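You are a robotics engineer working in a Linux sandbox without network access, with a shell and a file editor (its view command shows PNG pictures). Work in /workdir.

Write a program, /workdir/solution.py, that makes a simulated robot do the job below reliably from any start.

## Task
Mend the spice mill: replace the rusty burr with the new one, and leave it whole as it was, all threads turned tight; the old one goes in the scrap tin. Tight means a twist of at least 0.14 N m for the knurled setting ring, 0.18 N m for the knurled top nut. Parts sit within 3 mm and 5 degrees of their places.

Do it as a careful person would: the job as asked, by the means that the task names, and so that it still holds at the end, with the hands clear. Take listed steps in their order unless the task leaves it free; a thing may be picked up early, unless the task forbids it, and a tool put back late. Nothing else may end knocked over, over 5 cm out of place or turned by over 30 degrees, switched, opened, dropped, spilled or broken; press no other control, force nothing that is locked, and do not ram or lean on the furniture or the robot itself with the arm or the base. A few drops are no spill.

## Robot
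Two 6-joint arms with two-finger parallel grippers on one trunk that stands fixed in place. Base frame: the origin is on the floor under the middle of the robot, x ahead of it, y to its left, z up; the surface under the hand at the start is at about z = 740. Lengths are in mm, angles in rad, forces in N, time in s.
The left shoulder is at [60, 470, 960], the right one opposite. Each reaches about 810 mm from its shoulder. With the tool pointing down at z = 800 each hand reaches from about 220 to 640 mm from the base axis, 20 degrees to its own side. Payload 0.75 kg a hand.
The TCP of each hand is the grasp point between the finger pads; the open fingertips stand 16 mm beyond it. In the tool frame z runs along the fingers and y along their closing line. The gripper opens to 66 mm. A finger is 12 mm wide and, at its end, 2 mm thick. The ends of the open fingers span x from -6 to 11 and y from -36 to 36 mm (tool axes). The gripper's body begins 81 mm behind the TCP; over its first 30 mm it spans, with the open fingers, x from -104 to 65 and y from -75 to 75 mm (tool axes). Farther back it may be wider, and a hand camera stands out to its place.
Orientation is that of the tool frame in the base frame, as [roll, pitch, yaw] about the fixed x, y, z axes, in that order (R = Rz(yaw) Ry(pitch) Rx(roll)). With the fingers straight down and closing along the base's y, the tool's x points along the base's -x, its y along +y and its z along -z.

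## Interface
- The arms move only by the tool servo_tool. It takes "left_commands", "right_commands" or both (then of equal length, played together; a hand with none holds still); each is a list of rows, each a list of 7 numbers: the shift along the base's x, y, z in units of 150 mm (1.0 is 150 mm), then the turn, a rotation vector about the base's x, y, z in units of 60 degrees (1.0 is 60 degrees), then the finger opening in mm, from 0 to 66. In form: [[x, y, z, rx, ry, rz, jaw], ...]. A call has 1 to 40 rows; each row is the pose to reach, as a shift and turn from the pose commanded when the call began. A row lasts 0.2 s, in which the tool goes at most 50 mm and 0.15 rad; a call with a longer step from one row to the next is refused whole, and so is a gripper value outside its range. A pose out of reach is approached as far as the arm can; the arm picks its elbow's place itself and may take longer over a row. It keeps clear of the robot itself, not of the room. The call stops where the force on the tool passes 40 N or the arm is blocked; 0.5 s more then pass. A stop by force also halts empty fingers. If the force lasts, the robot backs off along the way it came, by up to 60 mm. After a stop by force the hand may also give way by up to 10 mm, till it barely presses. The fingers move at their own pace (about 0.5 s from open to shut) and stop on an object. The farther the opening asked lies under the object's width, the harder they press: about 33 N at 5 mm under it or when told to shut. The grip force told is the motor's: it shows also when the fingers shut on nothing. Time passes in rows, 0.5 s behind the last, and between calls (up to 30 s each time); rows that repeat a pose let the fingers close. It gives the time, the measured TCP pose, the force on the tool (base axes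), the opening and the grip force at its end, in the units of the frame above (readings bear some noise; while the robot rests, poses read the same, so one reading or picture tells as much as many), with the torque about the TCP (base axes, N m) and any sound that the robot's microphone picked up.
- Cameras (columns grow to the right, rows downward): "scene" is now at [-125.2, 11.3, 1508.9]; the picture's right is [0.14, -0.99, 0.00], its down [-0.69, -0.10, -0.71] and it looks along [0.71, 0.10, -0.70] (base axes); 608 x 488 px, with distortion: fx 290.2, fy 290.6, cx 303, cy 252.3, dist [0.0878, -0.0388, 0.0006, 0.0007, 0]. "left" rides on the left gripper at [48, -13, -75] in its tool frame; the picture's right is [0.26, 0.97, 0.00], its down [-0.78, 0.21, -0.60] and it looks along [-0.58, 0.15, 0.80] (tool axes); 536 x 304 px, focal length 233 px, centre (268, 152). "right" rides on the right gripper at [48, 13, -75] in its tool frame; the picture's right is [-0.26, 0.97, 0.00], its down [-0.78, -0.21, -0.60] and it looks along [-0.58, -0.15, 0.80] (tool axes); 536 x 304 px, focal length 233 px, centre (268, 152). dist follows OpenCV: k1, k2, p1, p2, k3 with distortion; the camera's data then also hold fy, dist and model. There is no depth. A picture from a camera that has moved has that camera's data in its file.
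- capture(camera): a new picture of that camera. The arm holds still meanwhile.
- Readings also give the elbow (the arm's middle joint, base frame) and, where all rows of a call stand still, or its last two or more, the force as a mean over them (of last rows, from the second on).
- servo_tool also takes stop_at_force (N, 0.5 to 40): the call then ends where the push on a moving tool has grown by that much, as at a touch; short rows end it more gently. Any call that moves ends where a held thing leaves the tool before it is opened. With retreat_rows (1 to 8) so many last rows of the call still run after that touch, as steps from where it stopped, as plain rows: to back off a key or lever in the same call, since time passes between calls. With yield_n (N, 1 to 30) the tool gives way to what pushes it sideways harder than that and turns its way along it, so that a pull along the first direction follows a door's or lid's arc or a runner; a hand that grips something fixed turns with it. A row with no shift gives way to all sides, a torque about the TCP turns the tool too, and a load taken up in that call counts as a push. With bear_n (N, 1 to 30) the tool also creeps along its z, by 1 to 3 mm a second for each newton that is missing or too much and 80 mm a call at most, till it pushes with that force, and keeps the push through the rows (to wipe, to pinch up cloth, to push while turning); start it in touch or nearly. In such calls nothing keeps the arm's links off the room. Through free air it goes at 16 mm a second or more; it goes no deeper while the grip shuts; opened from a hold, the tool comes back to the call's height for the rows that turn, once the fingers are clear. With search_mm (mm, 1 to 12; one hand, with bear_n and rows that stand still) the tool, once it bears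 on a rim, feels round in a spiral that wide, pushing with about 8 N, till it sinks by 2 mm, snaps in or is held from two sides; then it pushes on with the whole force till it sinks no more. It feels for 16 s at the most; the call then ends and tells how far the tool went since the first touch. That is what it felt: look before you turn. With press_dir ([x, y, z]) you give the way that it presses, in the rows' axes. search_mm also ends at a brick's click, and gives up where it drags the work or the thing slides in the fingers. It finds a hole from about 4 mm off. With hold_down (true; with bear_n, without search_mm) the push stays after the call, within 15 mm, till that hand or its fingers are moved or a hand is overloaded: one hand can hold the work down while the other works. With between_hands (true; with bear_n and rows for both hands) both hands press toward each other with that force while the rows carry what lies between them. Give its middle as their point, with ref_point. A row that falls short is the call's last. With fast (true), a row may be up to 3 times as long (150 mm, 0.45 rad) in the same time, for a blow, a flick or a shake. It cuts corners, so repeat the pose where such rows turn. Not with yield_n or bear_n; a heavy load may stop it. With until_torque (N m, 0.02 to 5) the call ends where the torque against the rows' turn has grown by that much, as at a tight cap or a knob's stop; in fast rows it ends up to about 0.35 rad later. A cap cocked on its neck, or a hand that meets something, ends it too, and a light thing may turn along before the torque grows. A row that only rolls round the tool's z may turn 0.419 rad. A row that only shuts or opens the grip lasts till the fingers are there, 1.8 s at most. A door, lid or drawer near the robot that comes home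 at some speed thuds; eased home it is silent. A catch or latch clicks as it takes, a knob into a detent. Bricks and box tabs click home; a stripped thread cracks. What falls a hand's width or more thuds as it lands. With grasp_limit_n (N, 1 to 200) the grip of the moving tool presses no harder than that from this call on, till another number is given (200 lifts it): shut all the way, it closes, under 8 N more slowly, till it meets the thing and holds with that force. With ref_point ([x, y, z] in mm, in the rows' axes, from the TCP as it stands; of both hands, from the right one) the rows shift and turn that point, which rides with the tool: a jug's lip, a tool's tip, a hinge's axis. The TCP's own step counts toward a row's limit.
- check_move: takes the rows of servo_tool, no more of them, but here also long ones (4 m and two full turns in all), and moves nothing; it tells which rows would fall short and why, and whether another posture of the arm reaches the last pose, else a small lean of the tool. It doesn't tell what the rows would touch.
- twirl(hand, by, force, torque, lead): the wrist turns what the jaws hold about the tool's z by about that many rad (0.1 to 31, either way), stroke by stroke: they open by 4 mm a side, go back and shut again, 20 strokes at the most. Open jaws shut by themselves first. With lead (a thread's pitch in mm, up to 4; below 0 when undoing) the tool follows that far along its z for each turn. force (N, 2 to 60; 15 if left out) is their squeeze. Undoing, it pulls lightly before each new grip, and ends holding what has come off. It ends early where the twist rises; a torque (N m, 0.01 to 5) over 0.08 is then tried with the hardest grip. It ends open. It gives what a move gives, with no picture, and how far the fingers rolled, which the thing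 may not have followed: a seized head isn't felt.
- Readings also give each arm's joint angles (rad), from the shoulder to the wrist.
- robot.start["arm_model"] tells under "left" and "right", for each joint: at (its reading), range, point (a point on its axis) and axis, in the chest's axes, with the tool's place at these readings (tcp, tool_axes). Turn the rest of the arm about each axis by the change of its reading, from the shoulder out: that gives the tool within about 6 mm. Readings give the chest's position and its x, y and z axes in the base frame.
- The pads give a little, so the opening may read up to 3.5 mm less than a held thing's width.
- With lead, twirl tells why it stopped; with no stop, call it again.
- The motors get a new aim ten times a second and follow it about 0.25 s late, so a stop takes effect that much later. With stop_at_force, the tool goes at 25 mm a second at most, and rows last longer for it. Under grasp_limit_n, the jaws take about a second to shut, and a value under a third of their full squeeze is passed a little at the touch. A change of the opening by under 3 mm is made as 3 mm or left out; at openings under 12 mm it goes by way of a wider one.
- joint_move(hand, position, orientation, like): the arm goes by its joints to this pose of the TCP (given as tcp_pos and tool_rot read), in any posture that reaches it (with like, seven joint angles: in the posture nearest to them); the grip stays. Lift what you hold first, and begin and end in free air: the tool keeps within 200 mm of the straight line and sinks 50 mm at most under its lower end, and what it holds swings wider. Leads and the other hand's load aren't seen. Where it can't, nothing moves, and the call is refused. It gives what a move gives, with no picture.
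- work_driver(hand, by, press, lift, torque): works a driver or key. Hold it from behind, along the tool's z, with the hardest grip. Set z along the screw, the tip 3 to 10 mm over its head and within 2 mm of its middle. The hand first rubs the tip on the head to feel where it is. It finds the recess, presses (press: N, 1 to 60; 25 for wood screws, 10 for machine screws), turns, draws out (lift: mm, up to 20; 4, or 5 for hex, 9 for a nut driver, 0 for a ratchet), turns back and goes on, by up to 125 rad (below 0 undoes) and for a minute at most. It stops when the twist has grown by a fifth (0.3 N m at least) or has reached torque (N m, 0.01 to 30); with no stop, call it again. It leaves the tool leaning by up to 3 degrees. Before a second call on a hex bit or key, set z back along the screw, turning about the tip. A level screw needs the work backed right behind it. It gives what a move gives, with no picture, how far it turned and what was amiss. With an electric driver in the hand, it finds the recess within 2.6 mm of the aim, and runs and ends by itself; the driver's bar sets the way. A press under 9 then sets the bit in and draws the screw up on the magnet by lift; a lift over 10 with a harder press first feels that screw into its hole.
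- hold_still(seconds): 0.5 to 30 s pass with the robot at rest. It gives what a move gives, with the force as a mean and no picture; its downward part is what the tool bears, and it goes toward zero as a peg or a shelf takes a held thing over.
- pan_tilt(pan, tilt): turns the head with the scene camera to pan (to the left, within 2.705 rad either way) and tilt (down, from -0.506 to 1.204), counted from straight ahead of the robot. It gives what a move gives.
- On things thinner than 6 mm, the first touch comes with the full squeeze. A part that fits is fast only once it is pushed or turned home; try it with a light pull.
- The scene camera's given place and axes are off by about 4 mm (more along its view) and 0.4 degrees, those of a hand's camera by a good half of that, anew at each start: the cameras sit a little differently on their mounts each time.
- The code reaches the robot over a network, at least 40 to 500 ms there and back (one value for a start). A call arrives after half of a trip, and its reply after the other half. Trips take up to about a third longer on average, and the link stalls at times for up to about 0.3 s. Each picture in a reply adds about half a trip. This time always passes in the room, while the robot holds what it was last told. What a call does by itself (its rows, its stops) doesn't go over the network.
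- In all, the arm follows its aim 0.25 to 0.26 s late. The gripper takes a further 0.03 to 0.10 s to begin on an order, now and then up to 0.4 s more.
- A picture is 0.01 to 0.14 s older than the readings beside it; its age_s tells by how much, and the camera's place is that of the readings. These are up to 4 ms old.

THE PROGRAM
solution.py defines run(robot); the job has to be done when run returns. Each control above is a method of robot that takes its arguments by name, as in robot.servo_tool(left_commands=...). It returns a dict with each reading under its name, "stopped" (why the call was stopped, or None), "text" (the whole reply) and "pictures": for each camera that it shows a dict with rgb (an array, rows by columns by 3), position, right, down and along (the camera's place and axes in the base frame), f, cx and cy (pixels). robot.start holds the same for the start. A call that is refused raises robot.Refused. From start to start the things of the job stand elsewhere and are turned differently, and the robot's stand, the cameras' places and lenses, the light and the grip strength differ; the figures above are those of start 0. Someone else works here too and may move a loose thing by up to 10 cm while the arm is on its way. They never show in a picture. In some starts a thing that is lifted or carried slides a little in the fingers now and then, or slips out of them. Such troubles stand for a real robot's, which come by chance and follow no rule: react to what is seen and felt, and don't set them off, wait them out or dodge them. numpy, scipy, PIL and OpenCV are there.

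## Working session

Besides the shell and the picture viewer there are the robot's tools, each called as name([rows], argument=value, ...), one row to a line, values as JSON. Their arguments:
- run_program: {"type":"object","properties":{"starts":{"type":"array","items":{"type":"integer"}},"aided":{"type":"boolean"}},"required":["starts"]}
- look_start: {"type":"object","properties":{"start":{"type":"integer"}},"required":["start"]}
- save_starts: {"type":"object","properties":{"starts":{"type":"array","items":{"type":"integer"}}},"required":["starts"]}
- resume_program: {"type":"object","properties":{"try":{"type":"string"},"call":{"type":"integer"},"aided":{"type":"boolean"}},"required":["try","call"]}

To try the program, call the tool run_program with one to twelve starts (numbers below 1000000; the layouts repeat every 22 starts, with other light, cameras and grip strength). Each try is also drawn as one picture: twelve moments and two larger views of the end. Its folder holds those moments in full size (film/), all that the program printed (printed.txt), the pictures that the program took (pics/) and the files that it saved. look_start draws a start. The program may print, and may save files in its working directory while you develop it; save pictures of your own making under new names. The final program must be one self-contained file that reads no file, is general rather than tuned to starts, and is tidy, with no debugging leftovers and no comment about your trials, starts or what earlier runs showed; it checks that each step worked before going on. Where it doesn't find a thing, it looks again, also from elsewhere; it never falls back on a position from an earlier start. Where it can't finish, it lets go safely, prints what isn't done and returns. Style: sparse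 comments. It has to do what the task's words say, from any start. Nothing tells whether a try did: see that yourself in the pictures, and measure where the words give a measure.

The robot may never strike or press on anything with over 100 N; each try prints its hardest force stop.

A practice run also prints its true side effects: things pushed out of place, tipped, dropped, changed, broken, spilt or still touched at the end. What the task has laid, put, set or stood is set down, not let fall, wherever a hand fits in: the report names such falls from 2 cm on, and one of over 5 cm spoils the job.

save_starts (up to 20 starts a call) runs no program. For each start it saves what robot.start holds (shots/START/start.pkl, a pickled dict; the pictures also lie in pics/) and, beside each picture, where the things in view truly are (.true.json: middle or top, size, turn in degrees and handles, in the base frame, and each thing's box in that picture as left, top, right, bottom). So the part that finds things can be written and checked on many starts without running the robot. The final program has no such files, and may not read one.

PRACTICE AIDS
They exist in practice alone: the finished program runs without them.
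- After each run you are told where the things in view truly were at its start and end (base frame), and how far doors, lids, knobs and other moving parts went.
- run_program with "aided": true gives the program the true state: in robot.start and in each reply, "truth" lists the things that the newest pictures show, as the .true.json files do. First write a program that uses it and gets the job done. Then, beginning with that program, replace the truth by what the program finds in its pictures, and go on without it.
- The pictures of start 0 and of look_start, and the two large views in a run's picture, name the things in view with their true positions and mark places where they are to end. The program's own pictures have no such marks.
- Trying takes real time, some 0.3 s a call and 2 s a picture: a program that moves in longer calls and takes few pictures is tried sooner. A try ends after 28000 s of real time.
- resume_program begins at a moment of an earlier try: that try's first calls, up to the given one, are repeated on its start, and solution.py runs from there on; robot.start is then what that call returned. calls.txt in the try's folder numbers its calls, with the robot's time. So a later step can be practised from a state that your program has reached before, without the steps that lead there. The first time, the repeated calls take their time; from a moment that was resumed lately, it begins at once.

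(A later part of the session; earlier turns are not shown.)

```bash
cd /workdir/src; cat bench.py
```

```text
from arm import *

FAR_LEAN = 0.4
PLINTH = 245  # the robot's own stand reaches about this far forward

# Views as lean, roll and the TCP's distance above the thing.
CLOSE_VIEWS = (0.1, -1.1, 55), (0.1, 1.1, 55)
ROUND_VIEWS = ((0.3, 0, 170), (0.25, 0, 70), (0.1, -1.4, 60), (0.1, -2.8, 60), (0.65, -1.0, 90), (0.65, 0.9, 90),
               (0.1, 2.4, 60), (0.1, 1.1, 55))

# Changes of lean and roll for another look, as where glare hides a thing.
SIDESTEPS = (0.2, 0.7), (0.35, -0.6), (0, 1.5)


def pick_best(findings, sure, least, thing):
    """The first finding whose score is sure, or else the best."""
    found = [(least,)]
    for finding in findings:
        found.append(finding)
        if finding[0] > sure:
            break
    best = max(found, key=lambda finding: finding[0])
    if len(best) == 1:
        raise Trouble(f'the {thing.name} is not to be seen')
    return best


class Bench:
    """What is where, and the looks that tell."""

    def __init__(self, robot):
        self.link = Link(robot)
        self.left, self.right = Arm(self.link, 'left'), Arm(self.link, 'right')
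        self.places, self.lettering = {}, None
        self.mounted = {part: upright(0, 0, part.seat) for part in (OLD_BURR, *ON_TOP)}

    # What is known

    @property
    def clamped(self):
        return NUT in self.mounted and self.mounted[NUT][2, 3] < NUT.seat + 0.1

    def looks(self, part):
        return DROOPING_CRANK if part is CRANK and not self.clamped else part.fitted or part.shape

    def model(self, thing, without=None):
        model = [(thing.shape, thing.at)]
        if thing is MILL:
            model += [(self.looks(part), T) for part, T in self.mounted.items() if part is not without]
        if thing is TRAY and not self.as_it_lies(NEW_BURR):
            model.append((NEW_BURR.shape, upright(0, 0, FLOOR)))
        return model

    def as_it_lies(self, part):
        return next((thing for thing in part.family if thing in self.places), None)

    def lies_in(self, T, box, margin=0):
        return box in self.places and np.all(abs(apply(inv(self.places[box]), T[:3, 3])[:2]) < box.inside - margin)

    def resting(self, thing, T):
        """The thing's pose under T, on the table or in the tray or the tin."""
        boxed = thing.width and (self.lies_in(T, TRAY) or self.lies_in(T, TIN))
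        return upright(T[0, 3], T[1, 3], TABLE + FLOOR * bool(boxed), yaw_of(T))

    def note(self, thing, T):
        self.places.pop(self.as_it_lies(thing), None)
        self.places[thing] = self.resting(thing, T)

    def around(self, thing=None):
        """The other things that stand on the table."""
        away = [thing, *self.mounted, *(arm.held for arm in self.link.arms)]
        return [other for other in self.places if not any(member in away for member in other.family)]

    def others(self, pic, thing, arm=None):
        """The rest of what is known to be near the camera's view, in its frame."""
        view = inv(pic.camera)
        others = [entry for other in self.around(thing) for entry in placed(self.model(other), view @ self.places[other])]
        if arm and arm.held not in (None, thing):
            others += placed(self.model(arm.held), inv(arm.lens) @ arm.grip)
        return others

    def cloud(self, thing):
        return corners_of(placed(self.model(thing), self.places[thing]))

    def has_room(self, tools, thing=None, margin=12):
        """Whether the hand keeps off the table and the things in each of the tool's poses; the fingers may meet this one."""
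        clouds = {other: self.cloud(other) for other in self.around()}
        points = np.vstack(list(clouds.values()))
        needs = np.vstack([np.tile((other is not thing, margin, margin), (len(X), 1)) for other, X in clouds.items()])
        corners = [corner for box in HAND[1:] for corner in product(*box.T)]
        for tool in tools:
            X = apply(inv(tool), points)[:, None]
            gaps = norm(np.maximum(np.maximum(HAND[:, 0] - X, X - HAND[:, 1]), 0), axis=2)
            x, _, z = apply(tool, corners).T
            if np.any(gaps < needs) or np.any(z < np.where(x < PLINTH, TABLE + 70, TABLE + 11)):
                return False
        return True

    # Getting about

    def rest(self, *arms):
        for arm in arms:
            goal = arm.stance(arm.points[0] * (1, 1, 0) + (280, 70, TABLE + 310))
            if norm(gap(arm.tool, arm.forward(goal))[:3]) > 30:
                arm.travel(goal)

    def nearest(self, place):
        return min(self.link.arms, key=lambda arm: arm.distance(place[:3, 3]) + 80 * (arm is self.right))

    def use(self, arm):
        self.rest(*(other for other in self.link.arms if other is not arm))
        return arm

    def approach(self, arm, goal, thing, jaw):
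        """Goes to a stance at the thing: just over its top if the way is short and free, else high up."""
        way = [arm.forward(q) for q in np.linspace(arm.q, goal, 12)]
        low = apart(way[0], way[-1]) < 130 and thing not in (MILL, *self.mounted) and self.has_room(way, thing)
        arm.travel(goal, TABLE + thing.height + 25 if low else TRANSIT, jaw)

    def view(self, arm, thing, place, lean, roll, distance):
        for far in distance + np.arange(0, 200, 20):
            goal = arm.stance(place[:3, 3] + (0, 0, thing.height), lean, roll, (12 - 0.48 * far, 0, far))
            if self.has_room([arm.forward(goal)], thing, 20):
                break
        self.approach(arm, goal, thing, None if arm.held else OPEN)
        return arm.look()

    # Finding things

    def hide_known(self, pic, thing):
        for other in self.around(thing):
            if other is not HANDOVER and not (thing.width and other in (TRAY, TIN)):
                pic.hide(apply(inv(pic.camera), self.cloud(other)))
        return pic

    def head_pictures(self):
        self.rest(self.left, self.right)
        for pan, tilt in (0.05, 0.85), (-0.25, 0.8), (0.35, 0.8):
            self.link.call('pan_tilt', pan=pan, tilt=tilt)
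            yield self.link.capture('scene')

    def candidates(self, thing):
        """Places where the head's camera may show the thing, with scores; it should have bare wood round it."""
        model, spread = self.model(thing), np.diag([8, 8, 0.1, 0.001, 0.001, 0.3]) ** 2
        for pic in self.head_pictures():
            points, room = bare_table(pic)
            self.hide_known(pic, thing)
            for _ in range(3):
                if fit := best_fit(pic, model, upright(540, 60, TABLE), spread, 400, thing.period / 2,
                                   self.others(pic, thing), (3, 2, 2)):
                    T = pic.camera @ fit.pose
                    ring = abs(norm(points - T[:3, 3], axis=1) - thing.radius - 15) < 10
                    yield fit.score * min(1, np.sum(room[ring] > 0) / (0.55 * ring.sum() + 1)), T
                    pic.hide(corners_of(placed(model, fit.pose)))

    def scene_search(self, thing):
        _, T = pick_best(self.candidates(thing), 0.65, 0.4, thing)
        if thing is MILL and self.lettering is not None:  # the bare body looks alike from all sides
            T = upright(*T[:3, 3], yaw_of(self.places[MILL]))
        self.note(thing, T)

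    def hints(self, thing):
        """Places where a lost part may be: where it was, and where the head's or a hand's camera shows its like."""
        last, patch = self.places[thing], thing.patch
        near, boxes = moved(last, dz=thing.family[0].height / 2)[:3, 3], {TRAY, TIN} & set(self.places)
        yield from (self.places[box] for box in boxes if self.lies_in(last, box))
        yield from patches(self.hide_known(next(self.head_pictures()), thing), *patch, near)
        yield last
        yield from (self.places[box] for box in boxes if apart(last, self.places[box]) < 250)
        for place in last, moved(self.places[MILL], 110):
            for roll in 0, 0.9, -0.9:
                pic = self.view(self.use(self.nearest(place)), thing, place, 0.2, roll, 240)
                yield from patches(self.hide_known(pic, thing), *patch, near)

    def recognise(self, part, place):
        """Looks closely at the place; gives the likeness of the part there, the way it lies and its pose."""
        arm, place = self.use(self.nearest(place)), self.resting(part, place)
        pics = [self.view(arm, part, place, 0.1, roll, 85) for roll in (-1.1, 1.1)]
        sights = [(self.hide_known(pic, part), self.others(pic, part)) for pic in pics]
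        found = [(*joint_scan(sights, self.model(member), place @ upright(0, 0, 0, yaw) @ pose((-member.middle, 0, 0))), member)
                 for member in part.family for yaw in np.arange(0, member.period + 0.01, 3.5 / part.radius)]
        return max(found, key=lambda entry: entry[0])[1:]

    def sightings(self, thing):
        visited = []
        for place in self.hints(thing):
            within_reach = place[0, 3] > 220 and self.nearest(place).distance(place[:3, 3]) < 740
            if within_reach and all(apart(place, other) > 20 for other in visited):
                visited.append(place)
                yield self.recognise(thing.family[0], place)

    def search(self, thing):
        """Finds a thing that is not where it was."""
        if not thing.width:
            return self.scene_search(thing)
        _, T, member = pick_best(self.sightings(thing), 0.42, 0.34, thing)
        self.note(member, T)

    # Measuring

    def sight(self, survey, thing, pic):
        T, spread = survey.expect(pic.q)
        radius, swing = 3 * np.sqrt(np.diag(spread)[[0, 5]]) + (2, 0)
        fit = best_fit(pic, self.model(thing), pic.camera @ T, 4 * spread, radius, min(swing, thing.period / 2),
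                       self.others(pic, thing, survey.arm))
        least = 0.25 if survey.sights and thing.width else 0.4  # from close by, a part lies in the hand's shadow
        return bool(fit and fit.likeness > least and survey.add(pic.q, fit))

    def glance(self, arm, thing, pic, drift=3.0, swing=0.03):
        """Corrects the thing's place from one picture; tells whether it was seen."""
        survey = Survey(arm, self.places[thing], drift, swing)
        seen = self.sight(survey, thing, pic)
        self.note(thing, survey.place)
        return seen

    def locate(self, arm, thing, views, drift=6.0, swing=0.03):
        """Measures the thing's place from the views, searching for it if need be, and returns the pictures."""
        known = arm.errors, arm.doubt
        for sidestep in SIDESTEPS:
            survey, pics, missed = Survey(arm, self.places[thing], drift, swing), [], 0
            for lean, roll, distance in views:
                for view in (lean, roll), (lean + sidestep[0], roll - sidestep[1] * np.copysign(1, roll)):
                    pic = self.view(arm, thing, survey.place, *view, distance)
                    if self.sight(survey, thing, pic):
                        pics.append(pic)
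                        break
                else:
                    missed += 1
                    if missed > len(pics) / 2:
                        break
            else:
                self.note(thing, survey.place)
                for pic in pics:
                    pic.camera = arm.camera(pic.q, arm.errors)
                return pics
            arm.errors, arm.doubt, drift, swing = *known, 10, 0.3
            if sidestep != SIDESTEPS[-1]:
                self.search(thing)
            if thing not in self.places:
                break
        raise Trouble(f'the {thing.name} could not be measured')

    def on_spindle(self, pic, part, T):
        """The part's model, its pose T on the mill and the rest of the mill, in the camera's frame."""
        mill = inv(pic.camera) @ self.places[MILL]
        return [(part.fitted or part.shape, HERE)], mill @ T, placed(self.model(MILL, without=part), mill)

    def best_turn(self, part, pics, height, swing):
        """The part's pose on the spindle at this height, turned as the pictures show it."""
        poses = [upright(0, 0, height, yaw) for yaw in np.arange(-swing, swing + 0.01, 0.02)]
        return max(poses, key=lambda T: sum(evidence(pic, *self.on_spindle(pic, part, T)) for pic in pics))

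    def measure(self, part, pics, T, spread):
        """How like the part the pictures are near its pose T on the spindle, and at which height."""
        fits = [(0, T[2, 3])] * len(pics)
        for i, pic in enumerate(pics):
            model, start, others = self.on_spindle(pic, part, T)
            if fit := refine(pic, model, start, np.diag(spread) ** 2, others):
                fits[i] = fit.likeness, (T @ inv(start) @ fit.pose)[2, 3]
        return np.mean(fits, 0)

    def read_lettering(self):
        """Sees how the body is turned, by comparing the lettering round its waist with the first sight of it."""
        arm, mill = self.left, self.places[MILL]
        front = apply(mill, (0, -110, 140))
        arm.travel(arm.stance(front, 0.1, wrap(yaw_of(mill) + np.pi / 2 - arm.bearing(front))), jaw=OPEN)
        pic = arm.look()
        (body, *parts), T = self.model(MILL), inv(pic.camera) @ mill
        fit = refine(pic, [body], T, np.diag([3, 3, 2, 0.01, 0.01, 1e-4]) ** 2, placed(parts, T))
        if not fit:
            raise Trouble('the front of the mill is not to be seen')
        step, slack = 0.005, 140
        turn, z = np.meshgrid(np.arange(-1.6, 1.6, step), np.arange(35, 58))
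        strip = pic.sample(pic.project(apply(fit.pose, np.dstack([37 * np.sin(turn), -37 * np.cos(turn), z]))))[..., 0]
        strip = strip - cv2.blur(strip, (61, 1))
        if self.lettering is None:
            self.lettering = strip[3:-3, slack:-slack]
        _, match, _, (column, _) = cv2.minMaxLoc(cv2.matchTemplate(strip, self.lettering, cv2.TM_CCOEFF_NORMED))
        if match > 0.5:
            turn = upright(0, 0, 0, (column - slack) * step)
            self.places[MILL] = mill @ turn
            self.mounted = {part: inv(turn) @ T for part, T in self.mounted.items()}

    def inspect(self):
        """Measures where the mill is, and how its body, its hopper and its crank are turned."""
        pics = self.locate(self.use(self.left), MILL, CLOSE_VIEWS, drift=3)
        for part, swing in (HOPPER, 1.56), (CRANK, 0.48):
            if part in self.mounted and (part is HOPPER or self.clamped):
                self.mounted[part] = self.best_turn(part, pics, part.seat, swing)
        self.read_lettering()
        return pics

    def check_grip(self, arm, pic):
        """Sees how the held part sits in the fingers; tells whether that is nearly as it was gripped."""
        part, before, axes = arm.held, arm.grip, block_diag(arm.grip[:3, :3], arm.grip[:3, :3])
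        sway = 0.1 if part is CRANK else 0.02
        spread = axes.T @ np.diag([1, 0.3, 0.7, 0.01, sway, 0.1 * bool(part.period) + 0.001]) ** 2 @ axes
        shape = part.fitted if part.fitted and apart(arm.tool, self.places[MILL]) < 40 else part.shape
        starts = [moved(before, dx, 0, dz) for dx, dz in ((0, 0), (-3, 0), (3, 0), (0, 4), (0, 8))]
        starts += [turned(before, before[:3, :3] @ (0, -droop, 0), (0, 0, 10)) for droop in (0.25, 0.5) if part is CRANK]
        best = 0.3, before
        for start in starts:
            fit = refine(pic, [(shape, HERE)], inv(arm.lens) @ start, spread, self.others(pic, part, arm), (4, 3, 2))
            if fit:
                score = fit.likeness - 0.03 * norm(gap(before, arm.lens @ fit.pose) * (1, 1, 1, 5, 5, 0))
                best = max(best, (score, arm.lens @ fit.pose), key=lambda entry: entry[0])
        arm.grip = best[1]
        return norm(gap(before, arm.grip)[:3]) < 7 and norm(gap(before, arm.grip)[3:5]) < 0.2

    def free_spots(self, part, arms, yaw=0.0, room_wanted=65):
        """Places on the bare table that the arms reach, near the mill first; yaw counts from the first arm's bearing."""
        middles, room = bare_table(self.link.capture('scene'))
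        yaws = yaw + arms[0].bearing(middles.T)
        feet = middles - part.middle * np.c_[np.cos(yaws), np.sin(yaws), 0 * yaws]
        for other in self.around(part):
            room = np.minimum(room, norm(middles - apply(self.places[other], (other.middle, 0, 0)), axis=1) - other.radius)
        to_mill = norm(feet - self.places[MILL][:3, 3], axis=1)
        cost = to_mill + 3 * np.maximum(part.radius + room_wanted - room, 0) + 10 * np.maximum(part.berth - to_mill, 0)
        for arm in arms:
            farthest = 545 + 290 * (FAR_LEAN if arm is self.right else part.lean)
            cost += 10 * abs(arm.distance(feet) - np.clip(arm.distance(feet), 320, farthest))
        cost[(room < part.radius + 25) | (middles[:, 0] < 275 + part.radius)] = np.inf
        spots = []
        while cost.min() < 900 and len(spots) < 20:
            best = cost.argmin()
            spots.append(upright(*feet[best], yaws[best]))
            cost[norm(feet - feet[best], axis=1) < 30] = np.inf
        return spots
```

```bash
cd /workdir/src; sed -n 1,290p job.py
```

```text
from bench import *

STROKE, TIGHT, ATTEMPTS = 2.7, 0.27, 8
PINCH, BACK_OFF = np.array([4, 0, 11]), pose((0, 0, -55))


class Job(Bench):
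    def __init__(self, robot):
        super().__init__(robot)
        self.done, self.fallen, self.lost, self.tried, self.doubts = set(), set(), [], [], Counter()

    def steps(self):
        """Each step, as a method with its arguments, and what it is for."""
        return {(self.overview,): 'find the mill and the tin',
                (self.find_spare,): 'find the new burr',
                (self.measure_mill,): 'measure the mill',
                **{(self.take_off, part): f'take off the {part.name}' for part in (*ON_TOP[::-1], OLD_BURR)},
                (self.scrap,): 'put the rusty burr in the scrap tin',
                (self.fetch,): 'fetch the new burr',
                **{(self.put_on, part): f'fit the {part.name}' for part in (NEW_BURR, HOPPER)},
                (self.align_hopper,): 'set the hopper straight',
                **{(self.put_on, part): f'fit the {part.name}' for part in ON_TOP[1:]},
                (self.align_crank,): 'set the crank straight'}

    def overview(self):
        for arm in self.link.arms:
            arm.anchor()
        self.scene_search(MILL)
        self.scene_search(TIN)

    def find_spare(self):
        arm = self.right
        arm.forget()
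        self.places.pop(self.as_it_lies(NEW_BURR), None)
        self.scene_search(TRAY)
        self.locate(arm, TRAY, ROUND_VIEWS, swing=0.15)
        self.note(NEW_BURR, self.places[TRAY])
        self.locate(arm, NEW_BURR, CLOSE_VIEWS)
        self.touch(arm, self.places[NEW_BURR][:3, 3], OPEN)

    def measure_mill(self):
        arm = self.use(self.left)
        arm.forget()
        self.locate(arm, MILL, ROUND_VIEWS, swing=1.1)
        for spot in self.free_spots(OLD_BURR, self.link.arms)[:1]:
            self.places[HANDOVER] = spot
        self.touch(arm, self.on_mill(MILL.height)[:3, 3], 0)
        self.locate(arm, MILL, CLOSE_VIEWS, drift=3)
        self.read_lettering()

    def touch(self, arm, point, jaw):
        """Touches a surface of known height with the fingertips, to learn how far they are from the camera."""
        tip = np.array([4, 0, FINGERTIP])
        above = arm.stance(point + (0, 0, 14), 0, 0, tip)
        arm.travel(above, point[2] + 50, jaw)
        arm.settle(above, tip, across=1.5, along=4)
        if not arm.lower(arm.raised(above, -12), 18) or abs(apply(arm.tool, tip)[2] - point[2]) > 11:
            raise Trouble('the fingertips did not touch where they should')
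        arm.learn_height(tip, point[2])
        arm.go(arm.raised(above, 35), 80, OPEN)

    # Gripping and letting go

    def rolls_for(self, arm, part, *places):
        """The wrist's rolls for gripping a part at the first place and holding it at the others, best first."""
        if not part.period:
            return [STROKE, 1.4, 0, -1.4, -STROKE] if part.pitch else [0, 0.5, -0.5, 1, -1, 1.4, -1.4]
        rolls = [[wrap(yaw_of(T) + flip - arm.bearing(T[:3, 3])) for T in places] for flip in (0, np.pi)]
        return [first for first, *_ in sorted(rolls, key=lambda some: np.abs(some).max())]

    def lean_for(self, arm, part):
        """The hand leans when it takes a part as it will where the part is to go."""
        if arm is self.left:
            return part.lean
        return arm.lean_of(arm.stance(self.places[TIN][:3, 3] + (0, 0, 40), FAR_LEAN)) if part is OLD_BURR else FAR_LEAN

    def gripping(self, arm, part, place, roll):
        pads = (1 if part.pitch else 2.5, 0, 10)
        return arm.stance(apply(place, (0, 0, part.grip - 10)), self.lean_for(arm, part), roll, pads, part.lean > 0)

    def holding(self, arm, place, roll=None):
        """The stance that holds the part upright at the place, turned like it unless it is round or a roll is given."""
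        mouth, held = (0, 0, arm.held.bore), arm.tool @ arm.grip
        if roll is None:
            turn = yaw_of(place) - arm.bearing(place[:3, 3]) - yaw_of(held) + arm.bearing(held[:3, 3])
            roll = wrap(arm.roll_of(arm.tool) + turn) if arm.held.period else arm.spin
        return arm.stance(apply(place, mouth), arm.lean, roll, apply(arm.grip, mouth), arm.held.lean > 0)

    def shut_on(self, arm, part, place, goal):
        """Grips the part, trying higher if the fingers meet something wider and lower if they miss it."""
        arm.go(goal, 30)
        for _ in range(3):
            arm.settle(goal, (0, 0, 10))
            if norm(gap(arm.tool, arm.forward(goal))[:3]) > 7:
                raise Trouble(f'the fingers did not get round the {part.name}')
            if part not in self.mounted and part.grip < FINGERTIP + 5:  # a low part is taken with the tips on the table
                touched = arm.lower(arm.raised(goal, -3), 11)
                floor = apply(arm.tool, (4, 0, FINGERTIP))[2] - place[2, 3]
                if not touched or floor > 7:
                    raise Trouble(f'the fingertips did not meet the table at the {part.name}')
                place = moved(place, dz=floor)
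            arm.relax(jaw=0)
            excess = arm.reading('opening') - part.width
            if abs(excess) < 1.7:
                return arm.hold(part, place, arm.lean_of(goal))
            arm.relax(part.width + SLACK)
            goal = arm.raised(goal, 3 * np.sign(excess))
        raise Trouble(f'the fingers missed the {part.name}')

    def handy(self, arm, part, place):
        """The roll with which the arm can take the part if it stands there, or None."""
        for roll in () if place is None else self.rolls_for(arm, part, place, self.places[MILL]):
            with suppress(Trouble):
                goal = self.gripping(arm, part, place, roll)
                if arm.lean_of(goal) < 2 * self.lean_for(arm, part) + 0.03 and self.has_room([arm.forward(goal)], part):
                    return roll

    def handy_first(self, spots, arm, part):
        return sorted(spots, key=lambda spot: self.handy(arm, part, spot) is None)

    def pick(self, arm, part):
        for _ in range(5):
            if (roll := self.handy(arm, part, self.places.get(part))) is None:
                self.shift(self.as_it_lies(part), arm)
                continue
            self.locate(self.use(arm), part, ((0.1, roll, 200), (0.1, roll, 45)), drift=8, swing=0.08)
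            if (roll := self.handy(arm, part, self.places[part])) is not None:
                goal = self.gripping(arm, part, self.places[part], roll)
                self.approach(arm, arm.raised(goal, 6), part, part.width + SLACK)
                self.shut_on(arm, part, self.places[part], goal)
                return arm.rise()
        raise Trouble(f'the {part.name} lies badly')

    def can_set_down(self, arm, place, roll, margin):
        with suppress(Trouble):
            goal = self.holding(arm, place, roll)
            return abs(arm.lean_of(goal) - arm.lean) < 0.21 and self.has_room([arm.forward(goal)], margin=margin)

    def set_down(self, arm, place, roll):
        part, arm.spin = arm.held, roll
        arm.travel(self.holding(arm, moved(place, dz=22)))
        self.check_grip(arm, arm.look())
        if not arm.lower(self.holding(arm, moved(place, dz=-2)), 16) or abs(self.height(arm) + TABLE - place[2, 3]) > 10:
            raise Trouble(f'the {part.name} did not come to rest where it should')
        self.note(part, arm.tool @ arm.grip)
        arm.let_go()
        self.locate(arm, part, ((arm.lean, arm.roll_of(arm.tool), 45),), drift=3, swing=0.05)

    def lay_aside(self, arm):
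        part, T = arm.held, arm.tool @ arm.grip
        if part in (OLD_BURR, NEW_BURR):
            self.places.pop(HANDOVER, None)
            spots = self.handy_first(self.free_spots(part, self.link.arms), self.right if part is OLD_BURR else self.left, part)
        else:
            spots = self.free_spots(part, [arm], yaw_of(T) - arm.bearing(T[:3, 3]))
        rolls = [arm.spin] if part.period else [arm.spin] + self.rolls_for(arm, part)
        for margin, spot, roll in product((20, 13, 5), spots, rolls):
            if self.can_set_down(arm, spot, roll, margin):
                return self.set_down(arm, spot, roll)
        raise Trouble(f'there is no room for the {part.name}')

    # Parts that lie badly

    def can_pinch(self, arm, thing, tool):
        way = [tool] + [moved(tool @ BACK_OFF, dz=dz) for dz in (0, 50, 100, 150)]
        tips = apply(tool, [(4, side * (thing.width + SLACK) / 2, FINGERTIP) for side in (-1, 1)])
        return tips[:, 2].min() > TABLE and self.has_room(way, thing) and all(arm.reach(T) is not None for T in way[:2])

    def takes(self, arm, thing, rough):
        """For each angle, the best pose of the tool for pinching the part's waist, or roughly its middle, after its cost."""
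        (x, y, z), at = ((0, 0, thing.height / 2), HERE) if rough else (thing.waist, thing.at)
        for angle in np.arange(-3.15, 3.1, 0.15):
            options = []
            for spin in np.arange(48) * np.pi / 24:
                tool = self.places[thing] @ at @ upright(x, 0, z, spin) @ pose((0, y, 0), rot((0, angle, 0)) @ DOWN) @ pose(-PINCH)
                repeats = sum(norm(gap(tool, tried) * (1, 1, 1, 60, 60, 60)) < 20 for tried in self.tried)
                across = 0.5 * abs(np.sin(spin)) * bool(thing.period and not thing.tipped)
                if tool[2, 2] < -0.55:
                    options.append((np.arccos(-tool[2, 2]) + 3 * abs(tool[2, 1]) + across + 2 * repeats, tool))
            yield from islice((option for option in by_cost(options) if self.can_pinch(arm, thing, option[1])), 1)

    def plans(self, arm, thing, taker, takes):
        """Ways to put the part down, best first: nearly upright, or else in the open with its top toward the arm."""
        part, lie, plans = thing.family[0], self.places[thing] @ thing.at, []
        self.link.call('pan_tilt', pan=0.05, tilt=0.85)
        roomy = self.free_spots(replace(part, middle=0), [arm], room_wanted=120)[:10:2]
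        handy = self.handy_first(self.free_spots(replace(part, middle=0), [arm, taker]), taker, part)[:3]
        for (cost, take), yaw, pitch in product(takes, np.arange(8) * np.pi / 4, np.linspace(-0.9, 0.9, 13)):
            put = pose(R=rot((0, 0, yaw)) @ rot((0, pitch, 0)) @ DOWN)
            T = put @ inv(take) @ lie
            X = apply(T, part.shape.corners)
            foot = np.r_[(X.min(0) + X.max(0))[:2] / 2, X[:, 2].min()]
            for member in part.family:
                miss = abs(tilt_of(T) - member.tipped)
                if miss < (0.15 if member.tipped else part.steady):
                    for rank, spot in enumerate(roomy if member.tipped else handy + roomy):
                        away = T[:3, 2] @ unit((spot[:3, 3] - arm.points[0]) * (1, 1, 0)) * bool(member.tipped)
                        plans.append((cost + abs(pitch) + 5 * member.tipped + 4 * miss + away + rank / 10, take,
                                      moved(put, *spot[:3, 3] - foot)))
        return ((take, put) for _, take, put in by_cost(plans) if self.can_pinch(arm, thing, put))

    def shift(self, thing, taker):
        """Moves a part to where the taker can get at it, and turns it toward upright."""
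        arms = sorted(self.link.arms, key=lambda arm: arm.distance(self.places[thing][:3, 3]) + 120 * (arm is not taker))
        self.rest(*arms)
        for rough, arm in product([False, True] if 2 * thing.radius < OPEN else [False], arms):
            takes = list(self.takes(arm, thing, rough))
            if takes and (plan := next(self.plans(arm, thing, taker, takes), None)):
                self.carry(arm, thing, *plan, OPEN if rough else thing.width + SLACK + 4)
                return self.search(thing)
        self.search(thing)
        raise Trouble(f'the hand cannot get at the {thing.name}')

    def carry(self, arm, thing, take, put, jaw):
        self.tried.append(take)
        back = inv(self.places[thing])
        arm.travel(arm.reach(take @ BACK_OFF), jaw=jaw)
        self.glance(arm, thing, arm.look(), drift=5, swing=0.06)
        take = self.places[thing] @ back @ take
        goal = arm.inverse(take, arm.q)
        if not arm.meets(arm.inverse(take @ pose((0, 0, -8)), arm.q), 40):
            arm.go(goal, 30)
            arm.settle(goal, PINCH)
            arm.relax(jaw=0)
            if arm.reading('opening') > 1:
                arm.hold(thing, self.places[thing], None)
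            else:
                arm.relax(jaw)
        arm.go(arm.inverse(take @ BACK_OFF, arm.q), 80)
        if arm.held:
            goal = arm.raised(arm.reach(put), 14)
            arm.travel(goal)
            arm.lower(goal, 35)
            self.note(thing, arm.tool @ arm.grip)
            arm.let_go()
            arm.go(arm.inverse(arm.tool @ BACK_OFF, arm.q), 80)

    # Taking the mill apart

    def on_mill(self, height):
        return moved(self.places[MILL], dz=height)

    def height(self, arm):
        return (arm.tool @ arm.grip)[2, 3] - TABLE

    def place_of(self, part):
        return self.places[MILL] @ self.mounted[part]

    def close_in(self, part, roll):
        """From just above the part, sees whether the mill has slid, and grips."""
        arm = self.left
        self.glance(arm, MILL, arm.look())
        self.shut_on(arm, part, self.place_of(part), self.gripping(arm, part, self.place_of(part), roll))

    def grasp_on_mill(self, part, roll=None):
        arm = self.left
        roll = self.rolls_for(arm, part, self.place_of(part))[0] if roll is None else roll
        arm.travel(arm.raised(self.gripping(arm, part, self.place_of(part), roll), 12), jaw=part.width + SLACK)
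        self.close_in(part, roll)

    def regrip(self, part, roll):
        arm = self.left
        arm.let_go()
        arm.go(arm.raised(arm.q, 12), 60)
        arm.roll(roll)
        self.close_in(part, roll)

    def wound(self, part, angle):
        """Records that the part was turned on its thread by this angle; tells whether it is at the top."""
        top = part.seat + part.thread
        height = np.clip(self.mounted[part][2, 3] + part.pitch * angle / 2 / np.pi, part.seat, top)
        self.mounted[part] = upright(0, 0, height)
        return height == top

    def comes_loose(self):
        """Pulls lightly at the held part, and lets up if it stays."""
        arm = self.left
        z = arm.tool[2, 3]
        for pull in 7, 11, 15, 19:
            arm.go(arm.raised(arm.q, z + pull - arm.tool[2, 3]), 20)
            if arm.tool[2, 3] > z + 4:
                return True
            if arm.reading('ft_force')[2] < -9:
                break
        arm.relax()
        return False

    def unscrew(self, part):
        self.grasp_on_mill(part, -STROKE)
        for _ in range(16):
```

```bash
cd /workdir/src; sed -n 290,560p job.py
```

```text
        for _ in range(16):
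            self.left.roll(STROKE)
            if self.wound(part, 2 * STROKE) and self.comes_loose():
                return
            self.regrip(part, -STROKE)
        raise Trouble(f'the {part.name} does not come loose')

    def lift_off(self):
        arm = self.left
        arm.go(self.holding(arm, self.on_mill(TIP - arm.held.bore + 10), arm.spin), 70)
        del self.mounted[arm.held]
        arm.rise()

    def take_off(self, lowest):
        """Takes the part off the mill, after whatever is above it."""
        for part in [part for part in reversed(self.mounted) if part.seat >= lowest.seat]:
            self.done.discard((self.put_on, part))
            self.inspect()
            if part.pitch:
                self.unscrew(part)
            else:
                self.grasp_on_mill(part)
            self.lift_off()
            self.lay_aside(self.left)

    # The burrs

    def is_scrapped(self):
        return self.lies_in(self.places[self.as_it_lies(OLD_BURR)], TIN, 10)

    def scrap(self):
        arm = self.right
        self.scene_search(TIN)
        self.locate(arm, TIN, ((FAR_LEAN, 0, 190), (FAR_LEAN, 0, 90)), drift=10, swing=0.15)
        if OLD_BURR in self.fallen or not self.is_scrapped():
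            self.fallen.discard(OLD_BURR)
            self.pick(arm, OLD_BURR)
            self.set_down(arm, moved(self.places[TIN], dz=FLOOR), 0)
            self.locate(arm, TIN, ((FAR_LEAN, 0, 90),), drift=4, swing=0.05)
        if not self.is_scrapped():
            raise Trouble('the rusty burr is not in the tin')

    def fetch(self):
        place = self.places.get(NEW_BURR)
        if self.handy(self.left, NEW_BURR, place) is None or self.lies_in(place, TRAY):
            self.locate(self.use(self.right), TRAY, ((0.25, 0, 170),), drift=6, swing=0.05)
            self.pick(self.right, NEW_BURR)
            self.lay_aside(self.right)
        self.inspect()

    # Putting the mill together

    def over_spindle(self, height):
        part = self.left.held
        return self.holding(self.left, self.on_mill(height), None if part.period else self.rolls_for(self.left, part)[0])

    def line_up(self, part):
        """Brings the held part's bore just over the spindle's tip."""
        arm, entry = self.left, TIP - part.bore
        arm.travel(self.over_spindle(entry + 30))
        pic = arm.look()
        if not self.check_grip(arm, pic):
            raise Trouble(f'the {part.name} has slid in the fingers')
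        if not self.glance(arm, MILL, pic, drift=2, swing=0.004):
            self.locate(arm, MILL, CLOSE_VIEWS, drift=3)
            arm.travel(self.over_spindle(entry + 30))
        arm.go(self.over_spindle(entry + 6), 60)
        arm.settle(self.over_spindle(entry + 6), apply(arm.grip, (0, 0, part.bore)), across=0.8, along=2.5)

    def feel(self):
        """Lets the arm feel for the hole; tells whether the part sank."""
        arm, before = self.left, self.height(self.left)
        arm.send([arm.aim] * 3, bear_n=6, search_mm=4, press_dir=[0, 0, -1])
        return self.height(arm) < before - 1.5

    def slide_down(self, part):
        """Lowers the part past the spindle's steps, till it is pressed lightly on its seat or its thread."""
        arm, rest = self.left, part.seat + part.thread
        self.mounted[part] = upright(0, 0, rest)
        past = [step - part.bore - 7 for step in (TIP, SHOULDER, *range(FLATS, 0, -14)) if step - part.bore - 7 > rest]
        for height in past + [rest - 3, rest - 6, rest - 9, rest - 9]:
            if height < self.height(arm) and arm.meets(self.over_spindle(height), 20 if height > 100 else 40):
                if self.height(arm) < rest + 2:
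                    return
                if not self.feel():
                    break
        if abs(self.height(arm) - rest) > 4.5:
            raise Trouble(f'the {part.name} does not go down the spindle')
        arm.lower(arm.raised(arm.q, -4), 8)

    def catch_thread(self, part):
        arm = self.left
        for _ in range(2):
            arm.roll(-STROKE, 0.3)
            if not self.comes_loose():
                return self.wound(part, -2 * STROKE)
            arm.roll(STROKE)
            arm.lower(self.over_spindle(part.seat + part.thread), 8)
            self.feel()
            arm.lower(arm.raised(arm.q, -4), 8)
        raise Trouble(f'the {part.name} does not catch its thread')

    def tighten(self, part, friction):
        """Turns on in small steps till the twist is well over what is asked, but not so far that the mill spins."""
        arm, twists = self.left, np.zeros(1)
        while len(twists) < 12 and twists[-2:].mean() < TIGHT and sum(twists > 0.11) < 5:
            arm.roll(arm.aim[5] - 0.11)
            twists = np.r_[twists, arm.reading('torque')[2] - friction]
        return np.sort(twists)[-2:].mean() > part.torque + 0.03

    def screw_down(self, part):
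        arm, free, stopped, tight = self.left, [], False, False
        for _ in range(24):
            if arm.q[5] < -1.5:
                self.regrip(part, STROKE)
            before = arm.q[5]
            if stopped:
                stopped, tight = False, self.tighten(part, np.clip(np.mean(free or [0.07]), 0.04, 0.1))
            elif arm.roll(-STROKE, 0.3, until_torque=0.1):
                free.append(float(arm.reading('torque')[2]))
            else:
                stopped = True
            self.wound(part, arm.q[5] - before)
            if tight and self.mounted[part][2, 3] > part.seat + 2.5:
                raise Trouble(f'the {part.name} jams on its thread')
            if tight:
                self.mounted[part] = upright(0, 0, part.seat)
                return
        raise Trouble(f'the {part.name} does not get tight')

    def redo(self, step, fault):
        """Has a step done again, though not over and over."""
        self.doubts[step] += 1
        if self.doubts[step] < 4:
            self.done.discard(step)
            raise Trouble(fault)
        print(f'Left as it is: {fault}.')

    def put_on(self, part):
        arm = self.left
        self.take_off(part)
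        self.pick(arm, part)
        self.line_up(part)
        self.slide_down(part)
        if part.pitch:
            self.catch_thread(part)
            self.screw_down(part)
        arm.let_go()
        pics = self.inspect()
        if part in (HOPPER, RING, NUT):
            likeness, _ = self.measure(part, pics, self.mounted[part], (0.5, 0.5, 1.5, 0.02, 0.02, 0.05))
            if likeness < 0.3:
                self.redo((self.put_on, part), f'the {part.name} does not seem to be seated')
        if part is RING and abs(yaw_of(self.mounted[HOPPER])) > 0.07:
            self.redo((self.align_hopper,), 'the hopper seems to be turned')

    def align_hopper(self):
        arm = self.left
        self.take_off(RING)
        for _ in range(4):
            self.inspect()
            if abs(yaw_of(self.mounted[HOPPER])) < 0.04:
                return
            self.grasp_on_mill(HOPPER)
            arm.go(arm.q - np.r_[[0] * 5, yaw_of(inv(self.places[MILL]) @ arm.tool @ arm.grip)])
            arm.let_go()

    def align_crank(self):
        """The nut drags the crank round by its play: eases the nut, sets the crank right and tightens the nut again."""
        arm, aim = self.left, 0.0
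        for tries_left in 2, 1, 0:
            self.inspect()
            turn = yaw_of(self.mounted[CRANK])
            if self.clamped and abs(turn) < 0.06:
                return
            if not tries_left:
                return self.redo((self.align_crank,), 'the crank seems to be askew')
            aim = np.clip(aim - 0.3 * turn, -0.07, 0.07)
            self.grasp_on_mill(NUT, -STROKE)
            self.wound(NUT, 1.4)
            arm.roll(1.4 - STROKE)
            arm.let_go()
            knob = self.on_mill(CRANK.seat) @ upright(0, 0, 0, aim) @ pose((-80, 0, 24))
            goal = arm.stance(knob[:3, 3], 0, self.rolls_for(arm, CRANK, knob)[0], (2.5, 0, 10))
            arm.travel(goal, jaw=56)
            arm.settle(goal, (0, 0, 10))
            arm.relax(jaw=0)
            arm.relax(jaw=56)
            self.grasp_on_mill(NUT, STROKE)
            self.screw_down(NUT)
            arm.let_go()

    # When a step fails

    def find(self, arm, part):
        """Looks for a part that fell: on the spindle if it fell near it, else on the table."""
        thing = self.as_it_lies(part)
        if arm is self.left and apart(self.places[thing], self.places[MILL]) < 60:
            pics = [self.view(arm, MILL, self.places[MILL], *view) for view in CLOSE_VIEWS]
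            heights = [h for h in (FLATS - part.bore, SHOULDER - part.bore) if h > part.seat + part.thread]
            poses = [self.best_turn(part, pics, h, part.period / 2) for h in heights + [part.seat + part.thread]]
            likeness, height, yaw = max((*self.measure(part, pics, T, (0.5, 0.5, 4, 0.05, 0.05, 0.1)), yaw_of(T)) for T in poses)
            if likeness > 0.4:
                self.mounted[part] = upright(0, 0, height, yaw)
                return
        self.search(thing)

    def free_hand(self, arm):
        """Sets down what the hand holds, or leaves it on the mill, and goes up."""
        part = arm.held
        if part and (arm.has_dropped() or arm.lean is None):
            if not arm.has_dropped():
                arm.lower(arm.q, 250)
            self.mounted.pop(part, None)
            self.note(part, arm.tool @ arm.grip)
            self.lost.append((arm, part.family[0]))
            self.fallen.add(part.family[0])
        elif part and (part not in self.mounted or self.comes_loose()):
            if part in self.mounted:
                self.lift_off()
            self.lay_aside(arm)
        arm.let_go()
        arm.rise()

    def recover(self):
        for arm in self.link.arms:
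            self.free_hand(arm)
        while self.lost:
            self.find(*self.lost[-1])
            self.lost.pop()

    def attempt(self, step, name, after_failure):
        try:
            if after_failure:
                self.recover()
            step[0](*step[1:])
        except Exception as trouble:
            print(f'Trying to {name}: {trouble}.')
            return False
        self.done.add(step)
        return True

    def withdraw(self):
        for arm in self.link.arms:
            with suppress(Exception):
                self.free_hand(arm)
            with suppress(Exception):
                if arm.held and not arm.has_dropped():
                    arm.lower(arm.q, 250)
                arm.let_go()
                self.rest(arm)

    def work(self):
        steps, failures, worked = self.steps(), Counter(), True
        while (left := [step for step in steps if step not in self.done]) and failures[left[0]] < ATTEMPTS:
            worked = self.attempt(left[0], steps[left[0]], not worked)
            failures[left[0]] += not worked
        self.withdraw()
        print('Not done: ' + '; '.join(steps[step] for step in left) + '.' if left else 'The mill is mended.')


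def run(robot):
    Job(robot).work()
```

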